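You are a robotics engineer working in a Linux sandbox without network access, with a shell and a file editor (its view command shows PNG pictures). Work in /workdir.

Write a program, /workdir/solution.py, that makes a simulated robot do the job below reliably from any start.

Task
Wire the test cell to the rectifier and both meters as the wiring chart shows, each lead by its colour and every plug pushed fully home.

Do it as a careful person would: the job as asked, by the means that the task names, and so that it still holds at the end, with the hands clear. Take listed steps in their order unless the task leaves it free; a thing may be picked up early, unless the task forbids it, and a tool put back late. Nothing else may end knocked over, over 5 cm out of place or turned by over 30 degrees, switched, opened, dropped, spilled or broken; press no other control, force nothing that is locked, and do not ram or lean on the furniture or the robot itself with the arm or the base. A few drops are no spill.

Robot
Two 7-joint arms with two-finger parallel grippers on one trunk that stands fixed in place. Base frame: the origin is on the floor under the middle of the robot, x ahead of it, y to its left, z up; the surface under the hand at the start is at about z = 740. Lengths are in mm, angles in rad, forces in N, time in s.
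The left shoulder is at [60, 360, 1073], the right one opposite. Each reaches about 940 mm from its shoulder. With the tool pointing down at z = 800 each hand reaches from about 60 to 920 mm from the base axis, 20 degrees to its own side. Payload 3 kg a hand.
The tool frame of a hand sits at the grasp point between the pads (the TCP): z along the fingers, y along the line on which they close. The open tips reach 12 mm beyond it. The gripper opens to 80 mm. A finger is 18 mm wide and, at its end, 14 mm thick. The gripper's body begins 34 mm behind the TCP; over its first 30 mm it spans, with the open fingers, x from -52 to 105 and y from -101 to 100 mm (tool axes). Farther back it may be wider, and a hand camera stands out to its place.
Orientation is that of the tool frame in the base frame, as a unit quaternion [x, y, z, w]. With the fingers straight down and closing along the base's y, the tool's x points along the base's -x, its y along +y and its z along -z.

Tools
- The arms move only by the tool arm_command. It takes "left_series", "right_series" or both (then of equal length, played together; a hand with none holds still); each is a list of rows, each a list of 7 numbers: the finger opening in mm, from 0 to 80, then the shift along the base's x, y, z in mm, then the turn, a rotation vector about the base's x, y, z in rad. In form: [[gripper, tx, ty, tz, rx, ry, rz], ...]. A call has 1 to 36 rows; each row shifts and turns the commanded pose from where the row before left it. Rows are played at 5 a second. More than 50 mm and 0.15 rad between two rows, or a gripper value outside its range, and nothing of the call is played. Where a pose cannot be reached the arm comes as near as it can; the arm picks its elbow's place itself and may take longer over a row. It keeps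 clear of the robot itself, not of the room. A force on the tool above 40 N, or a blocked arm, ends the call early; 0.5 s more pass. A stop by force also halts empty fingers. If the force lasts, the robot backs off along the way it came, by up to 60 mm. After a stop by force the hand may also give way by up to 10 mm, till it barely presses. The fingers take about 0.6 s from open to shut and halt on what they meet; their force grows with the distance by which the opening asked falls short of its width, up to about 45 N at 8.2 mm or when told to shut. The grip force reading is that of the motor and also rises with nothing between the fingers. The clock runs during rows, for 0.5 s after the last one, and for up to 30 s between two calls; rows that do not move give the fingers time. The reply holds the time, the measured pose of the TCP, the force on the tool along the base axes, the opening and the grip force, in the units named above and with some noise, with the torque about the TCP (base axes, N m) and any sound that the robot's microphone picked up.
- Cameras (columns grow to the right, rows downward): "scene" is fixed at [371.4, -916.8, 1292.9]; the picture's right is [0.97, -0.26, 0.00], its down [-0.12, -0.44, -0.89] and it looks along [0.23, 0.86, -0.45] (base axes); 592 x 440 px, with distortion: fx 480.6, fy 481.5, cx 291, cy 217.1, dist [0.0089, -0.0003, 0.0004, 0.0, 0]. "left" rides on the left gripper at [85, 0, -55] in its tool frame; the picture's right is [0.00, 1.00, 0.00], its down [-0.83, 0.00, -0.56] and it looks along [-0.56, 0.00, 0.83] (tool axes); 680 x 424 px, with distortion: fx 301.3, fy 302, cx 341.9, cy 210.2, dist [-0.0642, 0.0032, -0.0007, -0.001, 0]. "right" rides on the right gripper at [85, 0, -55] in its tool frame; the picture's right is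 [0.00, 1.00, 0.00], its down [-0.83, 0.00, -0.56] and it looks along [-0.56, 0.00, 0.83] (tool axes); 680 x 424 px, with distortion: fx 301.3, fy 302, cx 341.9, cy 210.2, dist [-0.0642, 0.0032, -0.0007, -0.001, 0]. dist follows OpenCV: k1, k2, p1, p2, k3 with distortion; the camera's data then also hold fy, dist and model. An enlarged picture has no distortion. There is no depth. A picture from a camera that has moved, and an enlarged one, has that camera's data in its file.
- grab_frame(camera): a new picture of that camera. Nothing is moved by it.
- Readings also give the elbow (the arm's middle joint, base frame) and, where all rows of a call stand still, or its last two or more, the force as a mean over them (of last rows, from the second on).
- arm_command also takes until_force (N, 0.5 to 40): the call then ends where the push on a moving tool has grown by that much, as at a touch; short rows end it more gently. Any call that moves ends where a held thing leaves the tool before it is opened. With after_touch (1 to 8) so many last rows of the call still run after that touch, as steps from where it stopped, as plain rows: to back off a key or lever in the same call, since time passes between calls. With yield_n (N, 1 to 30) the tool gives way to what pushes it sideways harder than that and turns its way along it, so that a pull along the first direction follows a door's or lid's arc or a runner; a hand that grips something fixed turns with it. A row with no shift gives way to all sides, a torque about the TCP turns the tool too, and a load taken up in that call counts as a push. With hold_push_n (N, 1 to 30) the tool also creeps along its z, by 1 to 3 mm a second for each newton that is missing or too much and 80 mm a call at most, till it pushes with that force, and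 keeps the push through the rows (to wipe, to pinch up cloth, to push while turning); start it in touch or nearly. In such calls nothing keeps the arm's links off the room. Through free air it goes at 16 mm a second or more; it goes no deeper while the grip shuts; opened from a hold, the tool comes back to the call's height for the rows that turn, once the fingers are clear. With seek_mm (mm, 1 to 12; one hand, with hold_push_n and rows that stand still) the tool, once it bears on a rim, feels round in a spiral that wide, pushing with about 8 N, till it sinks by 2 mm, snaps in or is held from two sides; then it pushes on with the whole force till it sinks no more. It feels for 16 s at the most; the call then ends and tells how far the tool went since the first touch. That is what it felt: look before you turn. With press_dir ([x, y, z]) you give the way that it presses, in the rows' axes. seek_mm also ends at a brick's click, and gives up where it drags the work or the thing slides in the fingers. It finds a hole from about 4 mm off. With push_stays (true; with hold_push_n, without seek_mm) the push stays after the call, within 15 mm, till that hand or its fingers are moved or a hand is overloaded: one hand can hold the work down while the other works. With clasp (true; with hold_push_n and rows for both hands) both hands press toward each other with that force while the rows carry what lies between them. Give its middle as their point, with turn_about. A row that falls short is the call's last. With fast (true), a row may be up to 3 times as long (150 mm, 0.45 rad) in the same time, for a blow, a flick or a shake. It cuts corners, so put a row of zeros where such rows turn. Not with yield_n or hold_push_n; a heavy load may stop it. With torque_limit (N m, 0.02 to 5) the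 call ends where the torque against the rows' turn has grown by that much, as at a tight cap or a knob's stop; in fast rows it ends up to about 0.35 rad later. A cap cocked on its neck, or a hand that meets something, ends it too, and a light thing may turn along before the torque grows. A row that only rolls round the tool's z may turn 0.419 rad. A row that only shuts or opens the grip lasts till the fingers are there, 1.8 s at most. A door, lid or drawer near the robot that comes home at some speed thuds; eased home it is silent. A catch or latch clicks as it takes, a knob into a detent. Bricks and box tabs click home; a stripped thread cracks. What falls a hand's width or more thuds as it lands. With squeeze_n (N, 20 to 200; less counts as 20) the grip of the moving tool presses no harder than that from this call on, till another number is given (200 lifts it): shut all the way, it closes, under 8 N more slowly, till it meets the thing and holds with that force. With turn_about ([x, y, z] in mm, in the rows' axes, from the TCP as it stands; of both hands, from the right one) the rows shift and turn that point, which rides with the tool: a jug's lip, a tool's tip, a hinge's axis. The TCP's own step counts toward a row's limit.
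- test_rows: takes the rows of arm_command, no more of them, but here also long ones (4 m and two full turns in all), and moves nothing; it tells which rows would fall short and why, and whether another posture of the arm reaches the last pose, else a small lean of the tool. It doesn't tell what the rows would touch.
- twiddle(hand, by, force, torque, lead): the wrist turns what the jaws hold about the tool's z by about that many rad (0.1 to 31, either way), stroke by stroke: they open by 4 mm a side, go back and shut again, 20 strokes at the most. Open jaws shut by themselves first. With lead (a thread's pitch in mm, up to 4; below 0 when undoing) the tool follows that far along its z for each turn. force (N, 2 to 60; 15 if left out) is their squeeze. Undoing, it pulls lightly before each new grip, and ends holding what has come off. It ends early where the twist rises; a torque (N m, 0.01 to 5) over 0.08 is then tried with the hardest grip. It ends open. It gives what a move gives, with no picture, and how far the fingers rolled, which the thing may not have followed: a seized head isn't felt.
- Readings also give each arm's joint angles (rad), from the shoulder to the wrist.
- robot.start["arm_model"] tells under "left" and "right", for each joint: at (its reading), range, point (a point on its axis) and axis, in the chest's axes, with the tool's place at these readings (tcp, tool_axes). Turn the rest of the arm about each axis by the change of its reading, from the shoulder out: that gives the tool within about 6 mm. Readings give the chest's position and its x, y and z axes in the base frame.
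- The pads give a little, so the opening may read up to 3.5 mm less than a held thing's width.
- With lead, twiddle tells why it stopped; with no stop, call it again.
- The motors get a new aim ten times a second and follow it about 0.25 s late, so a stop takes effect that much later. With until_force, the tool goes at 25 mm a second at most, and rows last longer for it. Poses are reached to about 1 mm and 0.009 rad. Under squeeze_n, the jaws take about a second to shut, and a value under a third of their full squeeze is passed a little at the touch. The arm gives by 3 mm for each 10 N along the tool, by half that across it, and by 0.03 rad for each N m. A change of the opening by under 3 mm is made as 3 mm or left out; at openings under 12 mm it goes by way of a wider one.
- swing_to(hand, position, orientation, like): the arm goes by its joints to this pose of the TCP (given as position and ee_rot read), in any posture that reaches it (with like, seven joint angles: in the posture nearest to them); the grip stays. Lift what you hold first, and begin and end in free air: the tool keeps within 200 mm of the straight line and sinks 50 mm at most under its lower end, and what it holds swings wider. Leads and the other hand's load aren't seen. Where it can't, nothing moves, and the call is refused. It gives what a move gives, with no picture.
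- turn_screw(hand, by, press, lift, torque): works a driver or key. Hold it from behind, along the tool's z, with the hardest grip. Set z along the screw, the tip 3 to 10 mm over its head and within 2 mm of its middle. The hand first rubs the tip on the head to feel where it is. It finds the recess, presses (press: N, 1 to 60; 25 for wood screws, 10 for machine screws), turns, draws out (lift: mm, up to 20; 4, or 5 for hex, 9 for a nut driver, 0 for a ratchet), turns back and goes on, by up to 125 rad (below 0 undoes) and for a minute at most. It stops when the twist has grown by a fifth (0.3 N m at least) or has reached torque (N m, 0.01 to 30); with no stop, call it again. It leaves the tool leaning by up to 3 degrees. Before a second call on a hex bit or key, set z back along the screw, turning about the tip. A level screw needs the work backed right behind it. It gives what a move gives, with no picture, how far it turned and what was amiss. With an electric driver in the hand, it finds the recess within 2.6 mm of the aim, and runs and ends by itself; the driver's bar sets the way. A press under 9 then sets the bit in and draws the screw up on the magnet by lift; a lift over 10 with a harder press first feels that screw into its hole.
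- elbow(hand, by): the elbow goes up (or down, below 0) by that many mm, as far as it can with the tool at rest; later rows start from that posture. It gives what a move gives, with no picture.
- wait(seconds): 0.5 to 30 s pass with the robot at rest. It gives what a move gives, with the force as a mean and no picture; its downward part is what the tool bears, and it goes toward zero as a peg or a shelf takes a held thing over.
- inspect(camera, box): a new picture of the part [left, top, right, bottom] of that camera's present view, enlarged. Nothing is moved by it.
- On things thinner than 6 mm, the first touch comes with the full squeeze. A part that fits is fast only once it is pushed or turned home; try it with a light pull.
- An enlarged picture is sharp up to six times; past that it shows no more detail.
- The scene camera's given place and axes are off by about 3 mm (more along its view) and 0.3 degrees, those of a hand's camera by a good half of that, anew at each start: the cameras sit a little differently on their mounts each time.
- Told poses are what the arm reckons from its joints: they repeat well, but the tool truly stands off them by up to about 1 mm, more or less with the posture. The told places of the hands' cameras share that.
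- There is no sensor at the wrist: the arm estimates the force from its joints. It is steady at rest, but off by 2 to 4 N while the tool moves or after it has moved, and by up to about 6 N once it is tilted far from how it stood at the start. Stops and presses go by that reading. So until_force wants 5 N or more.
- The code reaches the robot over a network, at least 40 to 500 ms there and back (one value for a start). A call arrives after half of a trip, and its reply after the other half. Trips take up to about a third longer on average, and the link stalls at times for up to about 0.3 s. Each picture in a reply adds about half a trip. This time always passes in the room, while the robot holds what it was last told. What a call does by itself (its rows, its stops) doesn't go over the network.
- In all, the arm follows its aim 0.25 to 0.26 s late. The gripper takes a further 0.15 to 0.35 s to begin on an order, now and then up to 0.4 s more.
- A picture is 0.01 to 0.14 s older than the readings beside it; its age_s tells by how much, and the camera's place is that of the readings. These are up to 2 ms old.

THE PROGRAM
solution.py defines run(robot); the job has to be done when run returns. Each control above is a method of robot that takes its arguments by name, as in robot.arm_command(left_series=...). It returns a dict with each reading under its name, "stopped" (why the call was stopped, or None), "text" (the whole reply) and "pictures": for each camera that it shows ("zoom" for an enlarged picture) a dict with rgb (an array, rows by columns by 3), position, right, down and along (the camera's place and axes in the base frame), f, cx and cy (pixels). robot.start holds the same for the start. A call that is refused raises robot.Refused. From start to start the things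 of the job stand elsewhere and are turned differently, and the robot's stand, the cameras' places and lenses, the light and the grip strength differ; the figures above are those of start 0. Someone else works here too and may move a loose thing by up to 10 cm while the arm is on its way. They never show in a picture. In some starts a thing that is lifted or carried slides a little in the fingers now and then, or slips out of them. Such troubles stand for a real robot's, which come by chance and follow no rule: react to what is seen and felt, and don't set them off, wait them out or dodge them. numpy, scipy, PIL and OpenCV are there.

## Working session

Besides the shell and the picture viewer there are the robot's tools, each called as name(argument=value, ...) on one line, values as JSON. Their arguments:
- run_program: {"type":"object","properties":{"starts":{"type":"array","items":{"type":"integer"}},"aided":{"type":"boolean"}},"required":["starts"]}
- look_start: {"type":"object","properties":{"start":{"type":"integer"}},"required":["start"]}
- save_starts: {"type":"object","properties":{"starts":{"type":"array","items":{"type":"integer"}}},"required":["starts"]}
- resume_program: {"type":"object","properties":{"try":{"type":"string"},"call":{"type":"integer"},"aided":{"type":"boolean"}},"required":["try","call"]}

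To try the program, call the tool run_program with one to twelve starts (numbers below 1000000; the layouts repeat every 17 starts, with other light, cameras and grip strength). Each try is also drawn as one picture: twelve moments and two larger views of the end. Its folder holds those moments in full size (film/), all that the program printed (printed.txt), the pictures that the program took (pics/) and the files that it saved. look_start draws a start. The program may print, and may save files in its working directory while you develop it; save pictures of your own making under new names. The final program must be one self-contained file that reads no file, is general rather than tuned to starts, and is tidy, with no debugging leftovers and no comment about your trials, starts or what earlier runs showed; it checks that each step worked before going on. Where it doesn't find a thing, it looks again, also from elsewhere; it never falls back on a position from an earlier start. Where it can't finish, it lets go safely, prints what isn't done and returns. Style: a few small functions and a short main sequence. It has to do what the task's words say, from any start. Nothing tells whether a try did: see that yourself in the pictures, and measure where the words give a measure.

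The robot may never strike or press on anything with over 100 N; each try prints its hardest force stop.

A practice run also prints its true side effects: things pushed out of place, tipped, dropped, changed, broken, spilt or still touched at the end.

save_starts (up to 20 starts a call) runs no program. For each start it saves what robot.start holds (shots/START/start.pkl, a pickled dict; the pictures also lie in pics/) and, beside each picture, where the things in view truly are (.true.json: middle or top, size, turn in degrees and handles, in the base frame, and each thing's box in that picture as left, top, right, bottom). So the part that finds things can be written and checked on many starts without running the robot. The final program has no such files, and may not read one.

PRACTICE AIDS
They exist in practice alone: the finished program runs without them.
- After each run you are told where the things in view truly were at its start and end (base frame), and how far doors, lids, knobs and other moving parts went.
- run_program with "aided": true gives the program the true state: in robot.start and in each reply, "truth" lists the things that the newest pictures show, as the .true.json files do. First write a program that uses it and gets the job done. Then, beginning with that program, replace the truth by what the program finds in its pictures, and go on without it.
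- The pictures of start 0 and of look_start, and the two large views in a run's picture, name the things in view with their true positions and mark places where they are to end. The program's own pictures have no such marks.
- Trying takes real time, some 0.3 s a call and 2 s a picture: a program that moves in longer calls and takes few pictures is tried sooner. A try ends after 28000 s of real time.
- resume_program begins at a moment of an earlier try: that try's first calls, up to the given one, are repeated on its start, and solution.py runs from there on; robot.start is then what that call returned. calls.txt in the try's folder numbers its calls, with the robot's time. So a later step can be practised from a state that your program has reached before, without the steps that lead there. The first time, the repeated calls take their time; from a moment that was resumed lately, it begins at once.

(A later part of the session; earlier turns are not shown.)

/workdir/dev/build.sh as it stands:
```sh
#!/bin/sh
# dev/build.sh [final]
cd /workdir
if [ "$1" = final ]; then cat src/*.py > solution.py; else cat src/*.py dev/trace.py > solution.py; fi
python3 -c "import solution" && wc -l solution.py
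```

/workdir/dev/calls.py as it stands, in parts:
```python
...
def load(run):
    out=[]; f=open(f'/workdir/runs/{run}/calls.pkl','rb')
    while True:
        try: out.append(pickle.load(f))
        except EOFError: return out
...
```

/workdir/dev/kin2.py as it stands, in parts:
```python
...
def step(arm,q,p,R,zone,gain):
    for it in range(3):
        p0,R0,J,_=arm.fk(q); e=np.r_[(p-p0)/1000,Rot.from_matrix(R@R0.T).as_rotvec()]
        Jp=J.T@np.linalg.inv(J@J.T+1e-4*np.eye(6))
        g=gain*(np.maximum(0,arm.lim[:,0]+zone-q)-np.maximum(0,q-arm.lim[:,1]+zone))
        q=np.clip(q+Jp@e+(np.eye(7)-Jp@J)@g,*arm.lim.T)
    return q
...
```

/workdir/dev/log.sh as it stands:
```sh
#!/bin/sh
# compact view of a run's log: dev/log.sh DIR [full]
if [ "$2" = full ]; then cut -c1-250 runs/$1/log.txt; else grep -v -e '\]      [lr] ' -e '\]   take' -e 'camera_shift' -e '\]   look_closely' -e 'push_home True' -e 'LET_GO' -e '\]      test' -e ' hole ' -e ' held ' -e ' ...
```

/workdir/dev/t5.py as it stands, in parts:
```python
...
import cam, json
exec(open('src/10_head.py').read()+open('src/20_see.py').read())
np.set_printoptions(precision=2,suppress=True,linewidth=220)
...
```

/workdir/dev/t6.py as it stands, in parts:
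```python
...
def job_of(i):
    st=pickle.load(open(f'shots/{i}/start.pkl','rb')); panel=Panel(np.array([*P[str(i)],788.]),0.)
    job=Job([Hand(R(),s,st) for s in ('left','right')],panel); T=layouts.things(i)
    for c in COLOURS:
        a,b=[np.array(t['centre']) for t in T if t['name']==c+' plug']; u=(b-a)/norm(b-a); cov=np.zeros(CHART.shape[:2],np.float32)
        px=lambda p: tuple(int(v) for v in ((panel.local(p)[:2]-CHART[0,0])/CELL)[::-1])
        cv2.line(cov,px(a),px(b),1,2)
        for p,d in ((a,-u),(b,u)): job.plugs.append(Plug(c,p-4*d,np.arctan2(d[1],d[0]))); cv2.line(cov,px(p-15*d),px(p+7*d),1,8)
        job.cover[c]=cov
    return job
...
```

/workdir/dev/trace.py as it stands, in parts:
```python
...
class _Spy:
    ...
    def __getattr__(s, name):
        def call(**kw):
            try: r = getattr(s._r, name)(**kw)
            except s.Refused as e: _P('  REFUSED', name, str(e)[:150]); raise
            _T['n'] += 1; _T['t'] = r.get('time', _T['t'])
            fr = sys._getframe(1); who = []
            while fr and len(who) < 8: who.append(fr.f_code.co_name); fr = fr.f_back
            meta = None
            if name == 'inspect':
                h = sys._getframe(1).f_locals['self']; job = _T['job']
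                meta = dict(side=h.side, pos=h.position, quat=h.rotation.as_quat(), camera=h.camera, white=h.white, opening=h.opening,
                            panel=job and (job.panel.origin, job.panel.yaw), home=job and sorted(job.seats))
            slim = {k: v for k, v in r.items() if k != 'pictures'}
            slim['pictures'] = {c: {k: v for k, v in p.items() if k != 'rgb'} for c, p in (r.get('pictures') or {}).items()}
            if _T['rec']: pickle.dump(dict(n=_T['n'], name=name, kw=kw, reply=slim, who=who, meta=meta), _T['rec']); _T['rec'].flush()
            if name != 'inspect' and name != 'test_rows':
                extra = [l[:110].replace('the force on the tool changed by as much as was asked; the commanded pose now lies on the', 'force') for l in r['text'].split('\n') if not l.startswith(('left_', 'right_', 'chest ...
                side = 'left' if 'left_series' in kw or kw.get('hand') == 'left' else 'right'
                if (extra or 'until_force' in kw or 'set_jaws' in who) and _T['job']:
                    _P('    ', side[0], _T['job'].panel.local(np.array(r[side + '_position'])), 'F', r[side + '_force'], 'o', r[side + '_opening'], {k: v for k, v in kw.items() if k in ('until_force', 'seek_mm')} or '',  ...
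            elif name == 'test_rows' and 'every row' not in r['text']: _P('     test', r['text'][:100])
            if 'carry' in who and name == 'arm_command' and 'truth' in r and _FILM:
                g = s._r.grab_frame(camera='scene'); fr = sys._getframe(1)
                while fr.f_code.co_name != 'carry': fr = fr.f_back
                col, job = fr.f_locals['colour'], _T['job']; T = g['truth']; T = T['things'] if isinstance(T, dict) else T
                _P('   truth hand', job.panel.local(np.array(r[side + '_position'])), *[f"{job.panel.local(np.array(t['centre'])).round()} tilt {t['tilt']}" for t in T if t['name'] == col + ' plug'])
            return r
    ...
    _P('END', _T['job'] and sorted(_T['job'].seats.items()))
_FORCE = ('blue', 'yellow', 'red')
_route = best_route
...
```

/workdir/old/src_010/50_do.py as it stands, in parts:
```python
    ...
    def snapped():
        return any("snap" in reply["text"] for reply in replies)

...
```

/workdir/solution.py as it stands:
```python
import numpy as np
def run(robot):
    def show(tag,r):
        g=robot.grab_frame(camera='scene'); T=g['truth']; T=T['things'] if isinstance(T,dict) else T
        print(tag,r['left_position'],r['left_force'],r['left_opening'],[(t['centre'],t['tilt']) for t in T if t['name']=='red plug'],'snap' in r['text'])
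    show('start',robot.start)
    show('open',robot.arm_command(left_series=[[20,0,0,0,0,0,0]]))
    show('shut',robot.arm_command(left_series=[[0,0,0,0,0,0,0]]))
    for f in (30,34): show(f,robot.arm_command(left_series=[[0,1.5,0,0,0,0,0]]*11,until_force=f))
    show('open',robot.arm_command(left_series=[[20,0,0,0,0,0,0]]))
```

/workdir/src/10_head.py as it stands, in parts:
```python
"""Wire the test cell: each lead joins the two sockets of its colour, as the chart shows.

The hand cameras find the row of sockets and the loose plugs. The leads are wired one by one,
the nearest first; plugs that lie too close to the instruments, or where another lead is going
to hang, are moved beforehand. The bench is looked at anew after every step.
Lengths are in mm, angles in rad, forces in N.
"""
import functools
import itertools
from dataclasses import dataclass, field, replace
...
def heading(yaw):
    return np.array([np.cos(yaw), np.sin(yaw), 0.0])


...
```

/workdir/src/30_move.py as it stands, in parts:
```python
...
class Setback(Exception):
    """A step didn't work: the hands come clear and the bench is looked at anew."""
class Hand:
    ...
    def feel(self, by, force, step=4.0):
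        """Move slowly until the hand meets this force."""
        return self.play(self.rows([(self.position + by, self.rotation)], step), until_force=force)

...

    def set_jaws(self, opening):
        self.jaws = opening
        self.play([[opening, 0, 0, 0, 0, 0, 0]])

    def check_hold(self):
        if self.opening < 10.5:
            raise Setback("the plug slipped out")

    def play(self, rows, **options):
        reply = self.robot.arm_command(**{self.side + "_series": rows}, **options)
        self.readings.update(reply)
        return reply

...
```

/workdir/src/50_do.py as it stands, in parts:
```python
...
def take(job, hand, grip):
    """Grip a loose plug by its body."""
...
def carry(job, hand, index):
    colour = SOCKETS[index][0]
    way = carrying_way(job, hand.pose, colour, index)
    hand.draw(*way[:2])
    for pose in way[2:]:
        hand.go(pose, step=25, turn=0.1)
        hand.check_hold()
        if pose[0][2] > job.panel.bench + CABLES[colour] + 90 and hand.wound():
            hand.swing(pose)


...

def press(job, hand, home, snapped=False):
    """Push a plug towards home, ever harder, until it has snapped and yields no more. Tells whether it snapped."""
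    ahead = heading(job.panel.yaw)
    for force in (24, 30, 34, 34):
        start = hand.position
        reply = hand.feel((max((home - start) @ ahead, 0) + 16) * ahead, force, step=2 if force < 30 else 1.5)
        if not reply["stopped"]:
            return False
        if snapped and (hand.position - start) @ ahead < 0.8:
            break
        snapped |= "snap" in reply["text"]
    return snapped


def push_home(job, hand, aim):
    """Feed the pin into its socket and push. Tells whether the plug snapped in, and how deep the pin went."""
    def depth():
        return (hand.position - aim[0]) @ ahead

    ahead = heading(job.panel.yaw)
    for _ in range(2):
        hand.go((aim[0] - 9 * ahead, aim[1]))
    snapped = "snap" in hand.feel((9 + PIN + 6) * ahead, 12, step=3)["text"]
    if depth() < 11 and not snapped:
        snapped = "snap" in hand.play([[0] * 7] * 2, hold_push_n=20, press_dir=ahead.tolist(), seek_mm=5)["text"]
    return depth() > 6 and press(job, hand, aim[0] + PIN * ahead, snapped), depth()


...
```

```bash
cd /workdir && python3 - <<'E'
def sub(path, old, new):
    s=open(path).read(); assert s.count(old)==1,(path,old,s.count(old)); open(path,'w').write(s.replace(old,new))
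M,P,D,S='src/30_move.py','src/40_plan.py','src/50_do.py','src/20_see.py'
s=open(D).read()
a=s.index('def press'); b=s.index('def push_home')
s=s[:a]+'''def press(job, hand, home, snapped=False):
    """Push a plug towards home, ever harder, until it has snapped and yields no more; tells whether it snapped.
    The jaws let go before the later pushes, so that a cocked plug comes straight."""
    ahead = heading(job.panel.yaw)
    for force in (24, 30, 32, 34, 34):
        if snapped or force > 30:
            hand.set_jaws(20, 0)
        start = hand.position
        reply = hand.feel((max((home - start) @ ahead, 0) + 16) * ahead, force, step=2 if force < 30 else 1.5)
        if not reply["stopped"]:
            return False
        if snapped and (hand.position - start) @ ahead < 0.6:
            break
        snapped |= "snap" in reply["text"]
    return snapped


'''+s[b:]
open(D,'w').write(s)
sub(M,'''    def set_jaws(self, opening):
        self.jaws = opening
        self.play([[opening, 0, 0, 0, 0, 0, 0]])
''','''    def set_jaws(self, *openings):
        for self.jaws in openings:
            self.play([[self.jaws, 0, 0, 0, 0, 0, 0]])
''')
sub(M,'''    def set_jaws(self, *openings):
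        for self.jaws in openings:
            self.play([[self.jaws, 0, 0, 0, 0, 0, 0]])
''','''    def set_jaws(self, opening):
        self.jaws = opening
        self.play([[opening, 0, 0, 0, 0, 0, 0]])
''')
sub(D,"            hand.set_jaws(20, 0)\n","            hand.set_jaws(20)\n            hand.set_jaws(0)\n")
sub('dev/trace.py',"_FORCE = ('blue', 'yellow', 'red')","_FORCE = ()")
E
python3 dev/pics.py 011_start3:235,240,246,247; sh dev/log.sh 011_start5 | grep -v wiring_order | cut -c1-200 | head -44
```

```text
[  8     4] survey red(34,358,-87) red(49,681,93) ora(140,562,102) ora(69,226,-77) yel(212,330,90) yel(183,-71,-86) blu(151,40,-86) blu(109,359,75) bla(64,-14,-88) bla(183,489,81) home
[ 11    13] panel Panel(origin=array([ 787.9, -286. ,  788.3]), yaw=np.float64(-0.004008771272886278))
[ 16    19] survey red(35,359,-87) red(53,681,93) ora(143,561,102) ora(69,225,-77) yel(213,329,90) yel(181,-72,-86) blu(150,39,-87) blu(113,358,74) bla(63,-14,-90) bla(185,488,80) home
[ 17    19] PLUG_IN L ora(143,561,102) grip(87,j32,h2.0,c0.9) 6
[ 41    75] survey red(53,681,93) red(39,357,-87) ora(241,225,-87) yel(210,330,90) yel(181,-72,-86) blu(150,40,-87) blu(113,358,76) bla(60,-16,-85) bla(185,488,81)
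[ 42    75] PLUG_IN R ora(241,225,-87) grip(-87,j22,h2.0,c0.7) 5
[ 65   116] survey red(53,681,93) red(38,356,-87) yel(180,-80,-86) yel(191,322,89) blu(149,38,-87) blu(110,359,76) bla(185,490,80) bla(59,-18,-83)
[ 66   116] RAKE L red(53,681,93) -0.00 60
[ 78   134] survey red(116,668,114) red(35,359,-87) yel(180,-80,-86) yel(191,322,87) blu(150,40,-87) blu(110,359,76) bla(185,490,80) bla(60,-18,-84)
[ 79   134] PLUG_IN L red(116,668,114) grip(84,j42,h2.0,c1.4) 7
[104   191] survey red(257,585,106) yel(180,-80,-87) yel(191,323,87) blu(150,39,-87) blu(113,358,76) bla(60,-18,-85) bla(185,490,80)
[105   191] REHOIST L 7 8
[128   241] survey red(251,389,-105) yel(181,-79,-86) yel(191,322,87) blu(150,40,-87) blu(113,358,75) bla(60,-17,-84) bla(185,492,82)
[129   241] PLUG_IN L red(251,389,-105) grip(-90,j32,h4.5,c1.1) 7
[152   282] survey yel(195,321,85) yel(180,-80,-87) blu(150,39,-87) blu(114,358,75) bla(178,482,71) bla(59,-19,-82)
[157   282] RAKE R bla(59,-19,-82) -0.00 45
[169   303] survey yel(195,321,84) yel(180,-80,-87) blu(149,39,-87) blu(110,359,76) bla(106,-33,-96) bla(177,482,71)
[186   303] RAKE R bla(106,-33,-96) -0.00 30
[198   324] survey yel(195,321,84) yel(180,-80,-86) blu(150,39,-87) blu(110,359,77) bla(140,-37,-106) bla(176,482,69)
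[219   324] RAKE R bla(140,-37,-106) -0.00 30
[231   346] survey yel(195,321,84) yel(192,-81,-86) blu(156,38,-93) blu(113,358,76) bla(177,482,71) bla(174,-35,-116)
[252   346] RAKE L bla(177,482,71) -0.00 45
[264   368] survey yel(194,321,85) yel(192,-80,-86) blu(156,38,-93) blu(110,360,76) bla(221,484,87) bla(175,-35,-116)
[265   368] PLUG_IN L bla(221,484,87) grip(72,j32,h2.0,c0.6) 4
[290   438] survey yel(191,348,80) yel(195,-51,-85) blu(100,397,53) bla(209,601,56)
[291   438] PLUG_IN L bla(209,601,56) grip(41,j32,h2.0,c0.2) 9
[313   474] survey yel(154,361,75) yel(196,-37,-87) blu(209,98,-93) blu(100,397,54)
[314   474] PLUG_IN R blu(209,98,-93) grip(-78,j32,h4.5,c1.2) 2
[322   503]   REFUSED swing_to it found no way there; nothing moved
[339   535] survey yel(198,-45,-101) yel(182,356,92) blu(282,15,-121)
[340   535] REHOIST R 2 1
[363   587] survey yel(182,357,92) yel(198,-45,-102) blu(236,247,110)
[364   587] PLUG_IN R blu(236,247,110) grip(110,j22,h2.0,c1.1) 2
[386   625] survey yel(198,-45,-101) yel(181,357,91)
[387   625] PLUG_IN R yel(198,-45,-101) grip(-86,j32,h4.5,c1.0) 0
[412   686] survey yel(245,212,74)
[413   686] REHOIST R 0 3
[437   749] survey yel(230,-27,-68)
[438   749] PLUG_IN R yel(230,-27,-68) grip(-53,j32,h4.5,c0.4) 0
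[460   785] survey
[460   785] END [(0, 0), (1, 0), (2, 0), (3, 1), (4, 2), (5, 1), (6, -3), (7, -2), (8, -1), (9, 0)]
```

View /workdir/view/a.png

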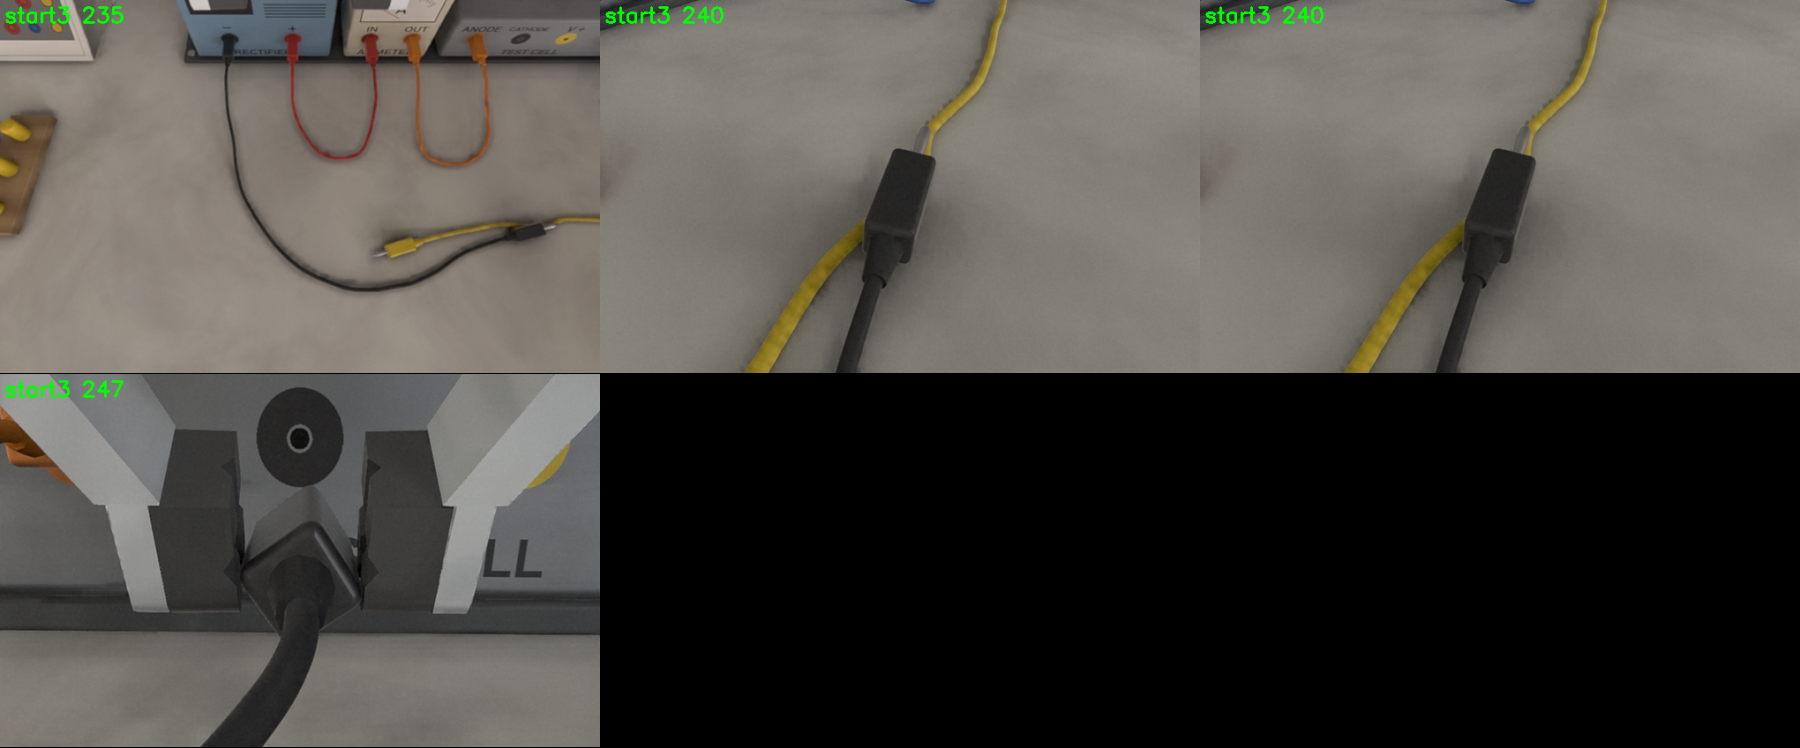

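```bash
cd /workdir && python3 - <<'E'
def sub(path, old, new):
    s=open(path).read(); assert s.count(old)==1,(path,old,s.count(old)); open(path,'w').write(s.replace(old,new))
D='src/50_do.py'
sub(D,'''    hand.check_hold()
    hole, (tip''','''    hand.check_hold()
    if hand.opening > 14:
        raise Setback("the plug is held by its edges")
    hole, (tip''')
import pickle,cv2,numpy as np
ims=[]
for i in range(17):
    s=pickle.load(open(f'shots/{i}/start.pkl','rb')); p=s['pictures']['scene']
    P=np.array([930,20,980.])-np.array(p['position']); c=np.array([P@p['right'],P@p['down']])/(P@p['along'])*p['f']+[p['cx'],p['cy']]
    x,y=int(c[0]),int(c[1]); im=cv2.copyMakeBorder(p['rgb'],200,200,200,200,0)[y+200-110:y+200+110,x+200-110:x+200+130]
    ims.append(cv2.resize(im[...,::-1],(324,297),interpolation=cv2.INTER_CUBIC))
ims.append(ims[0]*0)
cv2.imwrite('view/a.png',np.vstack([np.hstack(ims[k:k+6]) for k in (0,6,12)]))
E
```

```text
(no output)
```

View /workdir/view/a.png

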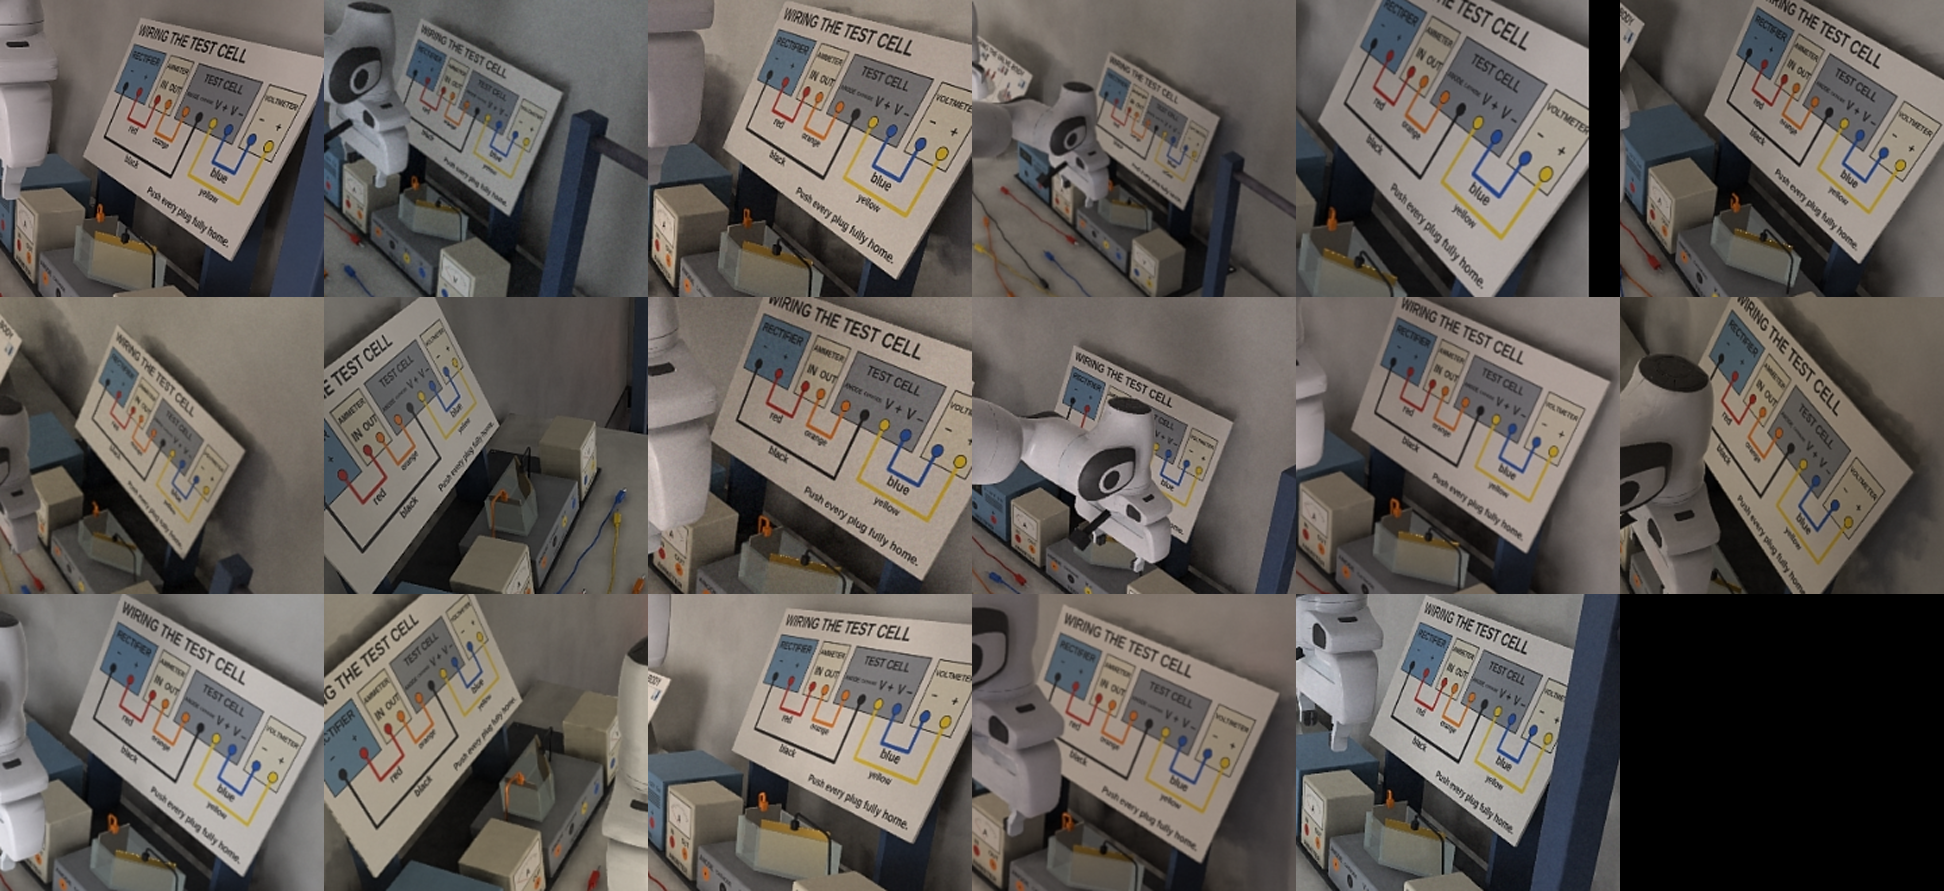

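```bash
cd /workdir && python3 - <<'E'
H='src/10_head.py'; s=open(H).read(); a=s.index('import functools')
open(H,'w').write('''"""Wire the test cell: each lead joins the two sockets of its colour, as the chart shows.

The hand cameras find the row of sockets and the loose plugs. A lead's first plug is hoisted till
the whole lead hangs and is brought down so that the second plug lands where it is easy to take.
Each plug is aimed by a picture of it in the fingers and pushed until it has snapped in and yields
no more. Plugs that there is no room to grip are raked out. The bench is looked at anew after every
step. Lengths are in mm, angles in rad, forces in N.
"""
'''+s[a:])
E
sh dev/build.sh; python3 -m pyflakes solution.py 2>/dev/null | head; python3 -c "
print([17*k+l for k,l in zip(range(3,200,7),(0,1,4,5,11,13,14,15,3,7,9,12))])"
```

```text
1104 solution.py
[51, 171, 293, 413, 538, 659, 779, 899, 1006, 1129, 1250, 1372]
```

run_program(starts=[51,171,293,413,538,659,779,899,1006,1129,1250,1372])

```text
start 51: the program ran to its end; ended at 698 s after 359 calls; force stops 0; side effects: none; picture: runs/013_start51/film.png
truly, at the start (base frame, mm): black lead middle [646.0, 122.0, 743.0]; black plug middle [644.0, 399.0, 746.0], turned 93.0 degrees; black plug middle [650.0, -155.0, 746.0], turned 91.0 degrees; yellow lead middle [598.0, -240.0, 743.0]; yellow plug middle [546.0, -39.0, 746.0], turned 105.0 degrees; yellow plug middle [649.0, -440.0, 746.0], turned 172.0 degrees; orange lead middle [594.0, 76.0, 743.0]; orange plug middle [602.0, 253.0, 746.0], turned 18.0 degrees; orange plug middle [586.0, -101.0, 746.0], turned 156.0 degrees; blue lead middle [723.0, -279.0, 743.0]; blue plug middle [707.0, -113.0, 746.0], turned 115.0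 degrees; blue plug middle [739.0, -445.0, 746.0], turned 67.0 degrees; red lead middle [682.0, 153.0, 743.0]; red plug middle [705.0, 319.0, 746.0], turned 79.0 degrees; red plug middle [667.0, -13.0, 746.0], turned 118.0 degrees
truly, at the end (base frame, mm): black lead middle [622.0, 95.0, 759.0]; black plug middle [730.0, 285.0, 788.0], turned -67.0 degrees; black plug middle [730.0, -86.0, 788.0], turned -119.0 degrees; yellow lead middle [630.0, -240.0, 763.0]; yellow plug middle [730.0, -337.0, 788.0], turned -74.0 degrees; yellow plug middle [730.0, -144.0, 788.0], turned 94.0 degrees; orange lead middle [636.0, 16.0, 765.0]; orange plug middle [730.0, -28.0, 788.0], turned -82.0 degrees; orange plug middle [730.0, 53.0, 788.0], turned 99.0 degrees; blue lead middle [641.0, -245.0, 766.0]; blue plug middle [730.0, -202.0, 788.0], turned -79.0 degrees; blue plug middle [730.0, -283.0, 788.0], turned -136.0 degrees; red lead middle [641.0, 152.0, 769.0]; red plug middle [730.0, 107.0, 788.0], turned 90.0 degrees; red plug middle [730.0, 205.0, 788.0], turned 90.0 degrees
Trying anew: a move ended early.
Trying anew: there is no room for the hand.
All ten plugs are home.

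start 171: the program ran to its end; ended at 641 s after 323 calls; force stops 0; side effects: none; picture: runs/013_start171/film.png
truly, at the start (base frame, mm): black lead middle [497.0, 107.0, 743.0]; black plug middle [519.0, 383.0, 746.0], turned 88.0 degrees; black plug middle [474.0, -169.0, 746.0], turned 96.0 degrees; yellow lead middle [566.0, 53.0, 743.0]; yellow plug middle [611.0, 255.0, 746.0], turned 75.0 degrees; yellow plug middle [520.0, -149.0, 746.0], turned 98.0 degrees; orange lead middle [573.0, 220.0, 744.0]; orange plug middle [572.0, 397.0, 746.0], turned 142.0 degrees; orange plug middle [583.0, 43.0, 747.0], turned -85.0 degrees; blue lead middle [637.0, -140.0, 743.0]; blue plug middle [639.0, 27.0, 746.0], turned 171.0 degrees; blue plug middle [636.0, -307.0, 746.0], turned 148.0 degrees; red lead middle [705.0, 283.0, 743.0]; red plug middle [699.0, 449.0, 746.0], turned -78.0 degrees; red plug middle [711.0, 116.0, 746.0], turned -159.0 degrees
truly, at the end (base frame, mm): black lead middle [623.0, 196.0, 759.0]; black plug middle [730.0, 14.0, 788.0], turned 81.0 degrees; black plug middle [730.0, 385.0, 788.0], turned -158.0 degrees; yellow lead middle [630.0, -140.0, 763.0]; yellow plug middle [730.0, -44.0, 788.0], turned -87.0 degrees; yellow plug middle [730.0, -237.0, 788.0], turned 110.0 degrees; orange lead middle [637.0, 112.0, 764.0]; orange plug middle [730.0, 153.0, 788.0], turned -56.0 degrees; orange plug middle [730.0, 72.0, 788.0], turned 147.0 degrees; blue lead middle [641.0, -145.0, 766.0]; blue plug middle [730.0, -102.0, 788.0], turned -89.0 degrees; blue plug middle [730.0, -183.0, 788.0], turned 106.0 degrees; red lead middle [643.0, 255.0, 766.0]; red plug middle [730.0, 207.0, 788.0], turned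 66.0 degrees; red plug middle [730.0, 305.0, 788.0], turned -121.0 degrees
All ten plugs are home.

start 293: the program ran to its end; ended at 576 s after 283 calls; force stops 0; side effects: none; picture: runs/013_start293/film.png
truly, at the start (base frame, mm): black lead middle [430.0, 122.0, 743.0]; black plug middle [444.0, 398.0, 746.0], turned 90.0 degrees; black plug middle [415.0, -155.0, 746.0], turned 98.0 degrees; yellow lead middle [577.0, -60.0, 743.0]; yellow plug middle [513.0, 137.0, 746.0], turned -79.0 degrees; yellow plug middle [640.0, -257.0, 746.0], turned 168.0 degrees; orange lead middle [524.0, 135.0, 743.0]; orange plug middle [502.0, 311.0, 746.0], turned 31.0 degrees; orange plug middle [546.0, -41.0, 746.0], turned 156.0 degrees; blue lead middle [613.0, 6.0, 743.0]; blue plug middle [643.0, 170.0, 746.0], turned -173.0 degrees; blue plug middle [589.0, -159.0, 746.0], turned -109.0 degrees; red lead middle [623.0, 133.0, 745.0]; red plug middle [622.0, 300.0, 746.0], turned 64.0 degrees; red plug middle [645.0, -31.0, 747.0], turned -75.0 degrees
truly, at the end (base frame, mm): black lead middle [573.0, 150.0, 759.0]; black plug middle [680.0, 335.0, 788.0], turned -15.0 degrees; black plug middle [680.0, -36.0, 788.0], turned -100.0 degrees; yellow lead middle [580.0, -190.0, 762.0]; yellow plug middle [680.0, -94.0, 788.0], turned -57.0 degrees; yellow plug middle [680.0, -287.0, 788.0], turned 103.0 degrees; orange lead middle [587.0, 62.0, 764.0]; orange plug middle [680.0, 103.0, 788.0], turned -28.0 degrees; orange plug middle [680.0, 22.0, 788.0], turned 168.0 degrees; blue lead middle [592.0, -193.0, 765.0]; blue plug middle [680.0, -233.0, 788.0], turned -40.0 degrees; blue plug middle [680.0, -152.0, 788.0], turned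 106.0 degrees; red lead middle [595.0, 190.0, 769.0]; red plug middle [680.0, 157.0, 788.0], turned -90.0 degrees; red plug middle [680.0, 255.0, 788.0], turned 90.0 degrees
All ten plugs are home.

start 413: the program ran to its end; ended at 689 s after 399 calls; force stops 0; side effects: none; picture: runs/013_start413/film.png
truly, at the start (base frame, mm): black lead middle [642.0, -56.0, 743.0]; black plug middle [604.0, 205.0, 746.0], turned 1.0 degrees; black plug middle [728.0, -307.0, 746.0], turned 29.0 degrees; yellow lead middle [592.0, -157.0, 743.0]; yellow plug middle [578.0, 49.0, 746.0], turned 160.0 degrees; yellow plug middle [609.0, -364.0, 746.0], turned 101.0 degrees; orange lead middle [687.0, 107.0, 743.0]; orange plug middle [647.0, 280.0, 746.0], turned 64.0 degrees; orange plug middle [724.0, -66.0, 746.0], turned 122.0 degrees; blue lead middle [649.0, -86.0, 744.0]; blue plug middle [680.0, 78.0, 746.0], turned 107.0 degrees; blue plug middle [641.0, -252.0, 746.0], turned -22.0 degrees; red lead middle [747.0, 233.0, 743.0]; red plug middle [739.0, 399.0, 746.0], turned -77.0 degrees; red plug middle [755.0, 66.0, 746.0], turned -158.0 degrees
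truly, at the end (base frame, mm): black lead middle [673.0, 149.0, 759.0]; black plug middle [780.0, 335.0, 788.0], turned -75.0 degrees; black plug middle [780.0, -36.0, 788.0], turned -97.0 degrees; yellow lead middle [680.0, -191.0, 763.0]; yellow plug middle [780.0, -94.0, 788.0], turned -89.0 degrees; yellow plug middle [780.0, -287.0, 788.0], turned -152.0 degrees; orange lead middle [688.0, 59.0, 764.0]; orange plug middle [780.0, 103.0, 788.0], turned 60.0 degrees; orange plug middle [780.0, 22.0, 788.0], turned 100.0 degrees; blue lead middle [691.0, -194.0, 767.0]; blue plug middle [780.0, -233.0, 788.0], turned -68.0 degrees; blue plug middle [780.0, -152.0, 788.0], turned 96.0 degrees; red lead middle [693.0, 204.0, 767.0]; red plug middle [780.0, 157.0, 788.0], turned -65.0 degrees; red plug middle [780.0, 255.0, 788.0], turned 173.0 degrees
All ten plugs are home.

start 538: the program ran to its end; ended at 559 s after 287 calls; force stops 0; side effects: none; picture: runs/013_start538/film.png
truly, at the start (base frame, mm): black lead middle [456.0, 3.0, 743.0]; black plug middle [459.0, 280.0, 746.0], turned 93.0 degrees; black plug middle [453.0, -274.0, 746.0], turned 100.0 degrees; yellow lead middle [564.0, -38.0, 743.0]; yellow plug middle [590.0, 167.0, 746.0], turned 82.0 degrees; yellow plug middle [536.0, -243.0, 746.0], turned 91.0 degrees; orange lead middle [513.0, 50.0, 743.0]; orange plug middle [504.0, 227.0, 746.0], turned 24.0 degrees; orange plug middle [522.0, -127.0, 746.0], turned 161.0 degrees; blue lead middle [591.0, -166.0, 743.0]; blue plug middle [579.0, 1.0, 746.0], turned -168.0 degrees; blue plug middle [603.0, -332.0, 746.0], turned 125.0 degrees; red lead middle [607.0, 177.0, 743.0]; red plug middle [594.0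, 343.0, 746.0], turned -90.0 degrees; red plug middle [611.0, 10.0, 746.0], turned -107.0 degrees; masking cap middle [574.0, 530.0, 768.0], turned -90.0 degrees
truly, at the end (base frame, mm): black lead middle [583.0, 89.0, 760.0]; black plug middle [680.0, 285.0, 788.0], turned 56.0 degrees; black plug middle [680.0, -86.0, 788.0], turned -165.0 degrees; yellow lead middle [580.0, -240.0, 762.0]; yellow plug middle [680.0, -144.0, 788.0], turned 70.0 degrees; yellow plug middle [680.0, -337.0, 788.0], turned 105.0 degrees; orange lead middle [588.0, 13.0, 763.0]; orange plug middle [680.0, 53.0, 788.0], turned -4.0 degrees; orange plug middle [680.0, -28.0, 788.0], turned 116.0 degrees; blue lead middle [591.0, -243.0, 766.0]; blue plug middle [680.0, -283.0, 788.0], turned -12.0 degrees; blue plug middle [680.0, -202.0, 788.0], turned -121.0 degrees; red lead middle [591.0, 155.0, 768.0]; red plug middle [680.0, 205.0, 788.0], turned 51.0 degrees; red plug middle [680.0, 107.0, 788.0], turned 125.0 degrees
All ten plugs are home.

start 659: the program ran to its end; ended at 570 s after 283 calls; force stops 0; side effects: none; picture: runs/013_start659/film.png
truly, at the start (base frame, mm): black lead middle [501.0, -29.0, 743.0]; black plug middle [476.0, 247.0, 746.0], turned 98.0 degrees; black plug middle [527.0, -305.0, 746.0], turned 106.0 degrees; yellow lead middle [570.0, -68.0, 743.0]; yellow plug middle [580.0, 139.0, 746.0], turned 88.0 degrees; yellow plug middle [560.0, -275.0, 746.0], turned 154.0 degrees; orange lead middle [625.0, 131.0, 743.0]; orange plug middle [619.0, 308.0, 746.0], turned 23.0 degrees; orange plug middle [632.0, -46.0, 746.0], turned 160.0 degrees; blue lead middle [711.0, -88.0, 743.0]; blue plug middle [681.0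, 76.0, 746.0], turned -179.0 degrees; blue plug middle [742.0, -252.0, 746.0], turned 159.0 degrees; red lead middle [713.0, 188.0, 743.0]; red plug middle [702.0, 355.0, 746.0], turned -76.0 degrees; red plug middle [723.0, 21.0, 746.0], turned -157.0 degrees; masking cap middle [586.0, 580.0, 768.0], turned -90.0 degrees
truly, at the end (base frame, mm): black lead middle [673.0, 149.0, 759.0]; black plug middle [780.0, 335.0, 788.0], turned -82.0 degrees; black plug middle [780.0, -36.0, 788.0], turned -107.0 degrees; yellow lead middle [680.0, -191.0, 763.0]; yellow plug middle [780.0, -94.0, 788.0], turned 79.0 degrees; yellow plug middle [780.0, -287.0, 788.0], turned 124.0 degrees; orange lead middle [687.0, 62.0, 765.0]; orange plug middle [780.0, 103.0, 788.0], turned 110.0 degrees; orange plug middle [780.0, 22.0, 788.0], turned 113.0 degrees; blue lead middle [692.0, -194.0, 766.0]; blue plug middle [780.0, -233.0, 788.0], turned -70.0 degrees; blue plug middle [780.0, -152.0, 788.0], turned -91.0 degrees; red lead middle [692.0, 204.0, 767.0]; red plug middle [780.0, 157.0, 788.0], turned 49.0 degrees; red plug middle [780.0, 255.0, 788.0], turned -97.0 degrees
All ten plugs are home.

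start 779: the program ran to its end; ended at 547 s after 295 calls; force stops 0; side effects: none; picture: runs/013_start779/film.png
truly, at the start (base frame, mm): black lead middle [537.0, -12.0, 743.0]; black plug middle [513.0, 264.0, 746.0], turned 98.0 degrees; black plug middle [560.0, -288.0, 746.0], turned 106.0 degrees; yellow lead middle [604.0, 23.0, 743.0]; yellow plug middle [597.0, 230.0, 746.0], turned 92.0 degrees; yellow plug middle [612.0, -184.0, 746.0], turned 159.0 degrees; orange lead middle [699.0, 69.0, 743.0]; orange plug middle [690.0, 246.0, 746.0], turned 24.0 degrees; orange plug middle [707.0, -108.0, 746.0], turned 161.0 degrees; blue lead middle [674.0, -146.0, 743.0]; blue plug middle [664.0, 20.0, 746.0], turned 174.0 degrees; blue plug middle [684.0, -313.0, 746.0], turned 152.0 degrees; red lead middle [743.0, 157.0, 743.0]; red plug middle [742.0, 324.0, 746.0], turned -79.0 degrees; red plug middle [745.0, -10.0, 746.0], turned -160.0 degrees
truly, at the end (base frame, mm): black lead middle [673.0, 150.0, 759.0]; black plug middle [780.0, 335.0, 788.0], turned -55.0 degrees; black plug middle [780.0, -36.0, 788.0], turned -165.0 degrees; yellow lead middle [680.0, -191.0, 763.0]; yellow plug middle [780.0, -287.0, 788.0], turned -16.0 degrees; yellow plug middle [780.0, -94.0, 788.0], turned -178.0 degrees; orange lead middle [687.0, 61.0, 764.0]; orange plug middle [780.0, 103.0, 788.0], turned 11.0 degrees; orange plug middle [780.0, 22.0, 788.0], turned -157.0 degrees; blue lead middle [691.0, -194.0, 766.0]; blue plug middle [780.0, -152.0, 788.0], turned 57.0 degrees; blue plug middle [780.0, -233.0, 788.0], turned -111.0 degrees; red lead middle [692.0, 204.0, 767.0]; red plug middle [780.0, 157.0, 788.0],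 turned 57.0 degrees; red plug middle [780.0, 255.0, 788.0], turned -172.0 degrees
All ten plugs are home.

start 899: the program ran to its end; ended at 600 s after 281 calls; force stops 0; side effects: none; picture: runs/013_start899/film.png
truly, at the start (base frame, mm): black lead middle [479.0, 93.0, 743.0]; black plug middle [531.0, 364.0, 746.0], turned 96.0 degrees; black plug middle [410.0, -175.0, 746.0], turned 111.0 degrees; yellow lead middle [495.0, -159.0, 743.0]; yellow plug middle [507.0, 48.0, 747.0], turned -94.0 degrees; yellow plug middle [489.0, -366.0, 746.0], turned 151.0 degrees; orange lead middle [481.0, 41.0, 744.0]; orange plug middle [429.0, 209.0, 746.0], turned 0.0 degrees; orange plug middle [548.0, -122.0, 746.0], turned 137.0 degrees; blue lead middle [563.0, -38.0, 743.0]; blue plug middle [571.0, 129.0, 746.0], turned 150.0 degrees; blue plug middle [556.0, -205.0, 746.0], turned 41.0 degrees; red lead middle [624.0, 156.0, 743.0]; red plug middle [605.0, 322.0, 746.0], turned -73.0 degrees; red plug middle [643.0, -10.0, 746.0], turned -154.0 degrees
truly, at the end (base frame, mm): black lead middle [573.0, 100.0, 759.0]; black plug middle [680.0, 285.0, 788.0], turned -35.0 degrees; black plug middle [680.0, -86.0, 788.0], turned 128.0 degrees; yellow lead middle [580.0, -240.0, 763.0]; yellow plug middle [680.0, -337.0, 788.0], turned -23.0 degrees; yellow plug middle [680.0, -144.0, 788.0], turned 105.0 degrees; orange lead middle [587.0, 11.0, 764.0]; orange plug middle [680.0, 53.0, 788.0], turned -85.0 degrees; orange plug middle [680.0, -28.0, 788.0], turned -96.0 degrees; blue lead middle [591.0, -245.0, 767.0]; blue plug middle [680.0, -284.0, 788.0], turned 65.0 degrees; blue plug middle [680.0, -202.0, 788.0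], turned 149.0 degrees; red lead middle [592.0, 155.0, 765.0]; red plug middle [680.0, 205.0, 788.0], turned 16.0 degrees; red plug middle [680.0, 107.0, 788.0], turned -169.0 degrees
All ten plugs are home.

start 1006: the program ran to its end; ended at 549 s after 296 calls; force stops 0; side effects: none; picture: runs/013_start1006/film.png
truly, at the start (base frame, mm): black lead middle [607.0, 175.0, 743.0]; black plug middle [635.0, 451.0, 746.0], turned 86.0 degrees; black plug middle [586.0, -101.0, 746.0], turned 94.0 degrees; yellow lead middle [561.0, -64.0, 743.0]; yellow plug middle [512.0, 137.0, 746.0], turned 118.0 degrees; yellow plug middle [615.0, -264.0, 746.0], turned 166.0 degrees; orange lead middle [529.0, 71.0, 745.0]; orange plug middle [590.0, 237.0, 746.0], turned 15.0 degrees; orange plug middle [486.0, -99.0, 746.0], turned 149.0 degrees; blue lead middle [664.0, -169.0, 743.0]; blue plug middle [660.0, -2.0, 746.0], turned 172.0 degrees; blue plug middle [668.0, -336.0, 746.0], turned 150.0 degrees; red lead middle [734.0, 183.0, 743.0]; red plug middle [716.0, 349.0, 746.0], turned -73.0 degrees; red plug middle [753.0, 17.0, 746.0], turned -154.0 degrees
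truly, at the end (base frame, mm): black lead middle [673.0, 151.0, 759.0]; black plug middle [780.0, 335.0, 788.0], turned 59.0 degrees; black plug middle [780.0, -36.0, 788.0], turned 113.0 degrees; yellow lead middle [680.0, -190.0, 763.0]; yellow plug middle [780.0, -94.0, 788.0], turned -13.0 degrees; yellow plug middle [780.0, -287.0, 788.0], turned -91.0 degrees; orange lead middle [687.0, 62.0, 765.0]; orange plug middle [780.0, 103.0, 788.0], turned 76.0 degrees; orange plug middle [780.0, 22.0, 788.0], turned 100.0 degrees; blue lead middle [691.0, -195.0, 766.0]; blue plug middle [780.0, -233.0, 788.0], turned 9.0 degrees; blue plug middle [780.0, -152.0, 788.0], turned 117.0 degrees; red lead middle [692.0, 204.0, 767.0]; red plug middle [780.0, 157.0, 788.0], turned 58.0 degrees; red plug middle [780.0, 255.0, 788.0], turned -172.0 degrees
All ten plugs are home.

start 1129: the program ran to its end; ended at 535 s after 298 calls; force stops 0; side effects: none; picture: runs/013_start1129/film.png
truly, at the start (base frame, mm): black lead middle [543.0, 130.0, 743.0]; black plug middle [604.0, 401.0, 746.0], turned 80.0 degrees; black plug middle [483.0, -140.0, 746.0], turned 88.0 degrees; yellow lead middle [662.0, 75.0, 743.0]; yellow plug middle [614.0, 276.0, 746.0], turned -133.0 degrees; yellow plug middle [706.0, -127.0, 746.0], turned -122.0 degrees; orange lead middle [644.0, 215.0, 744.0]; orange plug middle [669.0, 390.0, 746.0], turned 120.0 degrees; orange plug middle [618.0, 40.0, 746.0], turned -70.0 degrees; blue lead middle [738.0, -37.0, 743.0]; blue plug middle [758.0, 129.0, 746.0], turned 164.0 degrees; blue plug middle [718.0, -203.0, 746.0], turned 141.0 degrees; red lead middle [711.0, 275.0, 743.0]; red plug middle [710.0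, 442.0, 746.0], turned -79.0 degrees; red plug middle [712.0, 108.0, 746.0], turned -160.0 degrees; masking cap middle [586.0, 630.0, 768.0], turned -90.0 degrees
truly, at the end (base frame, mm): black lead middle [673.0, 199.0, 760.0]; black plug middle [780.0, 385.0, 788.0], turned -83.0 degrees; black plug middle [780.0, 14.0, 788.0], turned -102.0 degrees; yellow lead middle [680.0, -140.0, 763.0]; yellow plug middle [780.0, -44.0, 788.0], turned -42.0 degrees; yellow plug middle [780.0, -237.0, 788.0], turned 99.0 degrees; orange lead middle [686.0, 111.0, 765.0]; orange plug middle [780.0, 72.0, 788.0], turned 77.0 degrees; orange plug middle [780.0, 153.0, 788.0], turned 113.0 degrees; blue lead middle [691.0, -143.0, 766.0]; blue plug middle [780.0, -102.0, 788.0], turned 0.0 degrees; blue plug middle [780.0, -183.0, 788.0], turned 112.0 degrees; red lead middle [692.0, 255.0, 766.0]; red plug middle [780.0, 305.0, 788.0], turned 6.0 degrees; red plug middle [780.0, 207.0, 788.0], turned 120.0 degrees
All ten plugs are home.

start 1250: the program ran to its end; ended at 726 s after 385 calls; force stops 0; side effects: none; picture: runs/013_start1250/film.png
truly, at the start (base frame, mm): black lead middle [514.0, 87.0, 743.0]; black plug middle [576.0, 357.0, 746.0], turned 84.0 degrees; black plug middle [449.0, -182.0, 746.0], turned 78.0 degrees; yellow lead middle [467.0, -173.0, 743.0]; yellow plug middle [511.0, 29.0, 746.0], turned 60.0 degrees; yellow plug middle [414.0, -373.0, 746.0], turned 85.0 degrees; orange lead middle [551.0, -6.0, 743.0]; orange plug middle [571.0, 170.0, 746.0], turned 14.0 degrees; orange plug middle [531.0, -182.0, 746.0], turned 152.0 degrees; blue lead middle [615.0, -96.0, 743.0]; blue plug middle [591.0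, 69.0, 746.0], turned 179.0 degrees; blue plug middle [639.0, -262.0, 746.0], turned 157.0 degrees; red lead middle [638.0, 184.0, 743.0]; red plug middle [645.0, 351.0, 746.0], turned -82.0 degrees; red plug middle [632.0, 17.0, 746.0], turned -163.0 degrees
truly, at the end (base frame, mm): black lead middle [573.0, 100.0, 760.0]; black plug middle [680.0, 285.0, 788.0], turned -86.0 degrees; black plug middle [680.0, -86.0, 788.0], turned -117.0 degrees; yellow lead middle [581.0, -236.0, 762.0]; yellow plug middle [680.0, -144.0, 788.0], turned 86.0 degrees; yellow plug middle [680.0, -337.0, 788.0], turned 128.0 degrees; orange lead middle [586.0, 12.0, 765.0]; orange plug middle [680.0, -28.0, 788.0], turned 79.0 degrees; orange plug middle [680.0, 53.0, 788.0], turned -131.0 degrees; blue lead middle [592.0, -245.0, 765.0]; blue plug middle [680.0, -283.0, 788.0], turned -23.0 degrees; blue plug middle [680.0, -202.0, 788.0], turned -151.0 degrees; red lead middle [592.0, 155.0, 765.0]; red plug middle [680.0, 205.0, 788.0], turned 84.0 degrees; red plug middle [680.0, 107.0, 788.0], turned 116.0 degrees
All ten plugs are home.

start 1372: the program ran to its end; ended at 538 s after 291 calls; force stops 0; side effects: none; picture: runs/013_start1372/film.png
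truly, at the start (base frame, mm): black lead middle [485.0, -62.0, 743.0]; black plug middle [503.0, 214.0, 746.0], turned 89.0 degrees; black plug middle [467.0, -339.0, 746.0], turned 97.0 degrees; yellow lead middle [540.0, -71.0, 743.0]; yellow plug middle [566.0, 134.0, 746.0], turned 83.0 degrees; yellow plug middle [514.0, -276.0, 746.0], turned 150.0 degrees; orange lead middle [602.0, 61.0, 743.0]; orange plug middle [612.0, 238.0, 746.0], turned 18.0 degrees; orange plug middle [593.0, -116.0, 746.0], turned 155.0 degrees; blue lead middle [662.0, -126.0, 743.0]; blue plug middle [629.0, 38.0, 746.0], turned -177.0 degrees; blue plug middle [696.0, -289.0, 746.0], turned 160.0 degrees; red lead middle [692.0, 170.0, 743.0]; red plug middle [708.0, 336.0, 746.0], turned -85.0 degrees; red plug middle [675.0, 4.0, 746.0], turned -166.0 degrees
truly, at the end (base frame, mm): black lead middle [623.0, 100.0, 759.0]; black plug middle [730.0, 285.0, 788.0], turned -44.0 degrees; black plug middle [730.0, -86.0, 788.0], turned 17.0 degrees; yellow lead middle [630.0, -240.0, 763.0]; yellow plug middle [730.0, -144.0, 788.0], turned -64.0 degrees; yellow plug middle [730.0, -337.0, 788.0], turned -76.0 degrees; orange lead middle [637.0, 12.0, 764.0]; orange plug middle [730.0, 53.0, 788.0], turned 64.0 degrees; orange plug middle [730.0, -28.0, 788.0], turned -130.0 degrees; blue lead middle [641.0, -245.0, 765.0]; blue plug middle [730.0, -202.0, 788.0], turned -59.0 degrees; blue plug middle [730.0, -283.0, 788.0], turned 174.0 degrees; red lead middle [642.0, 154.0, 766.0]; red plug middle [730.0, 205.0, 788.0], turned 66.0 degrees; red plug middle [730.0, 107.0, 788.0], turned 129.0 degrees
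All ten plugs are home.
```

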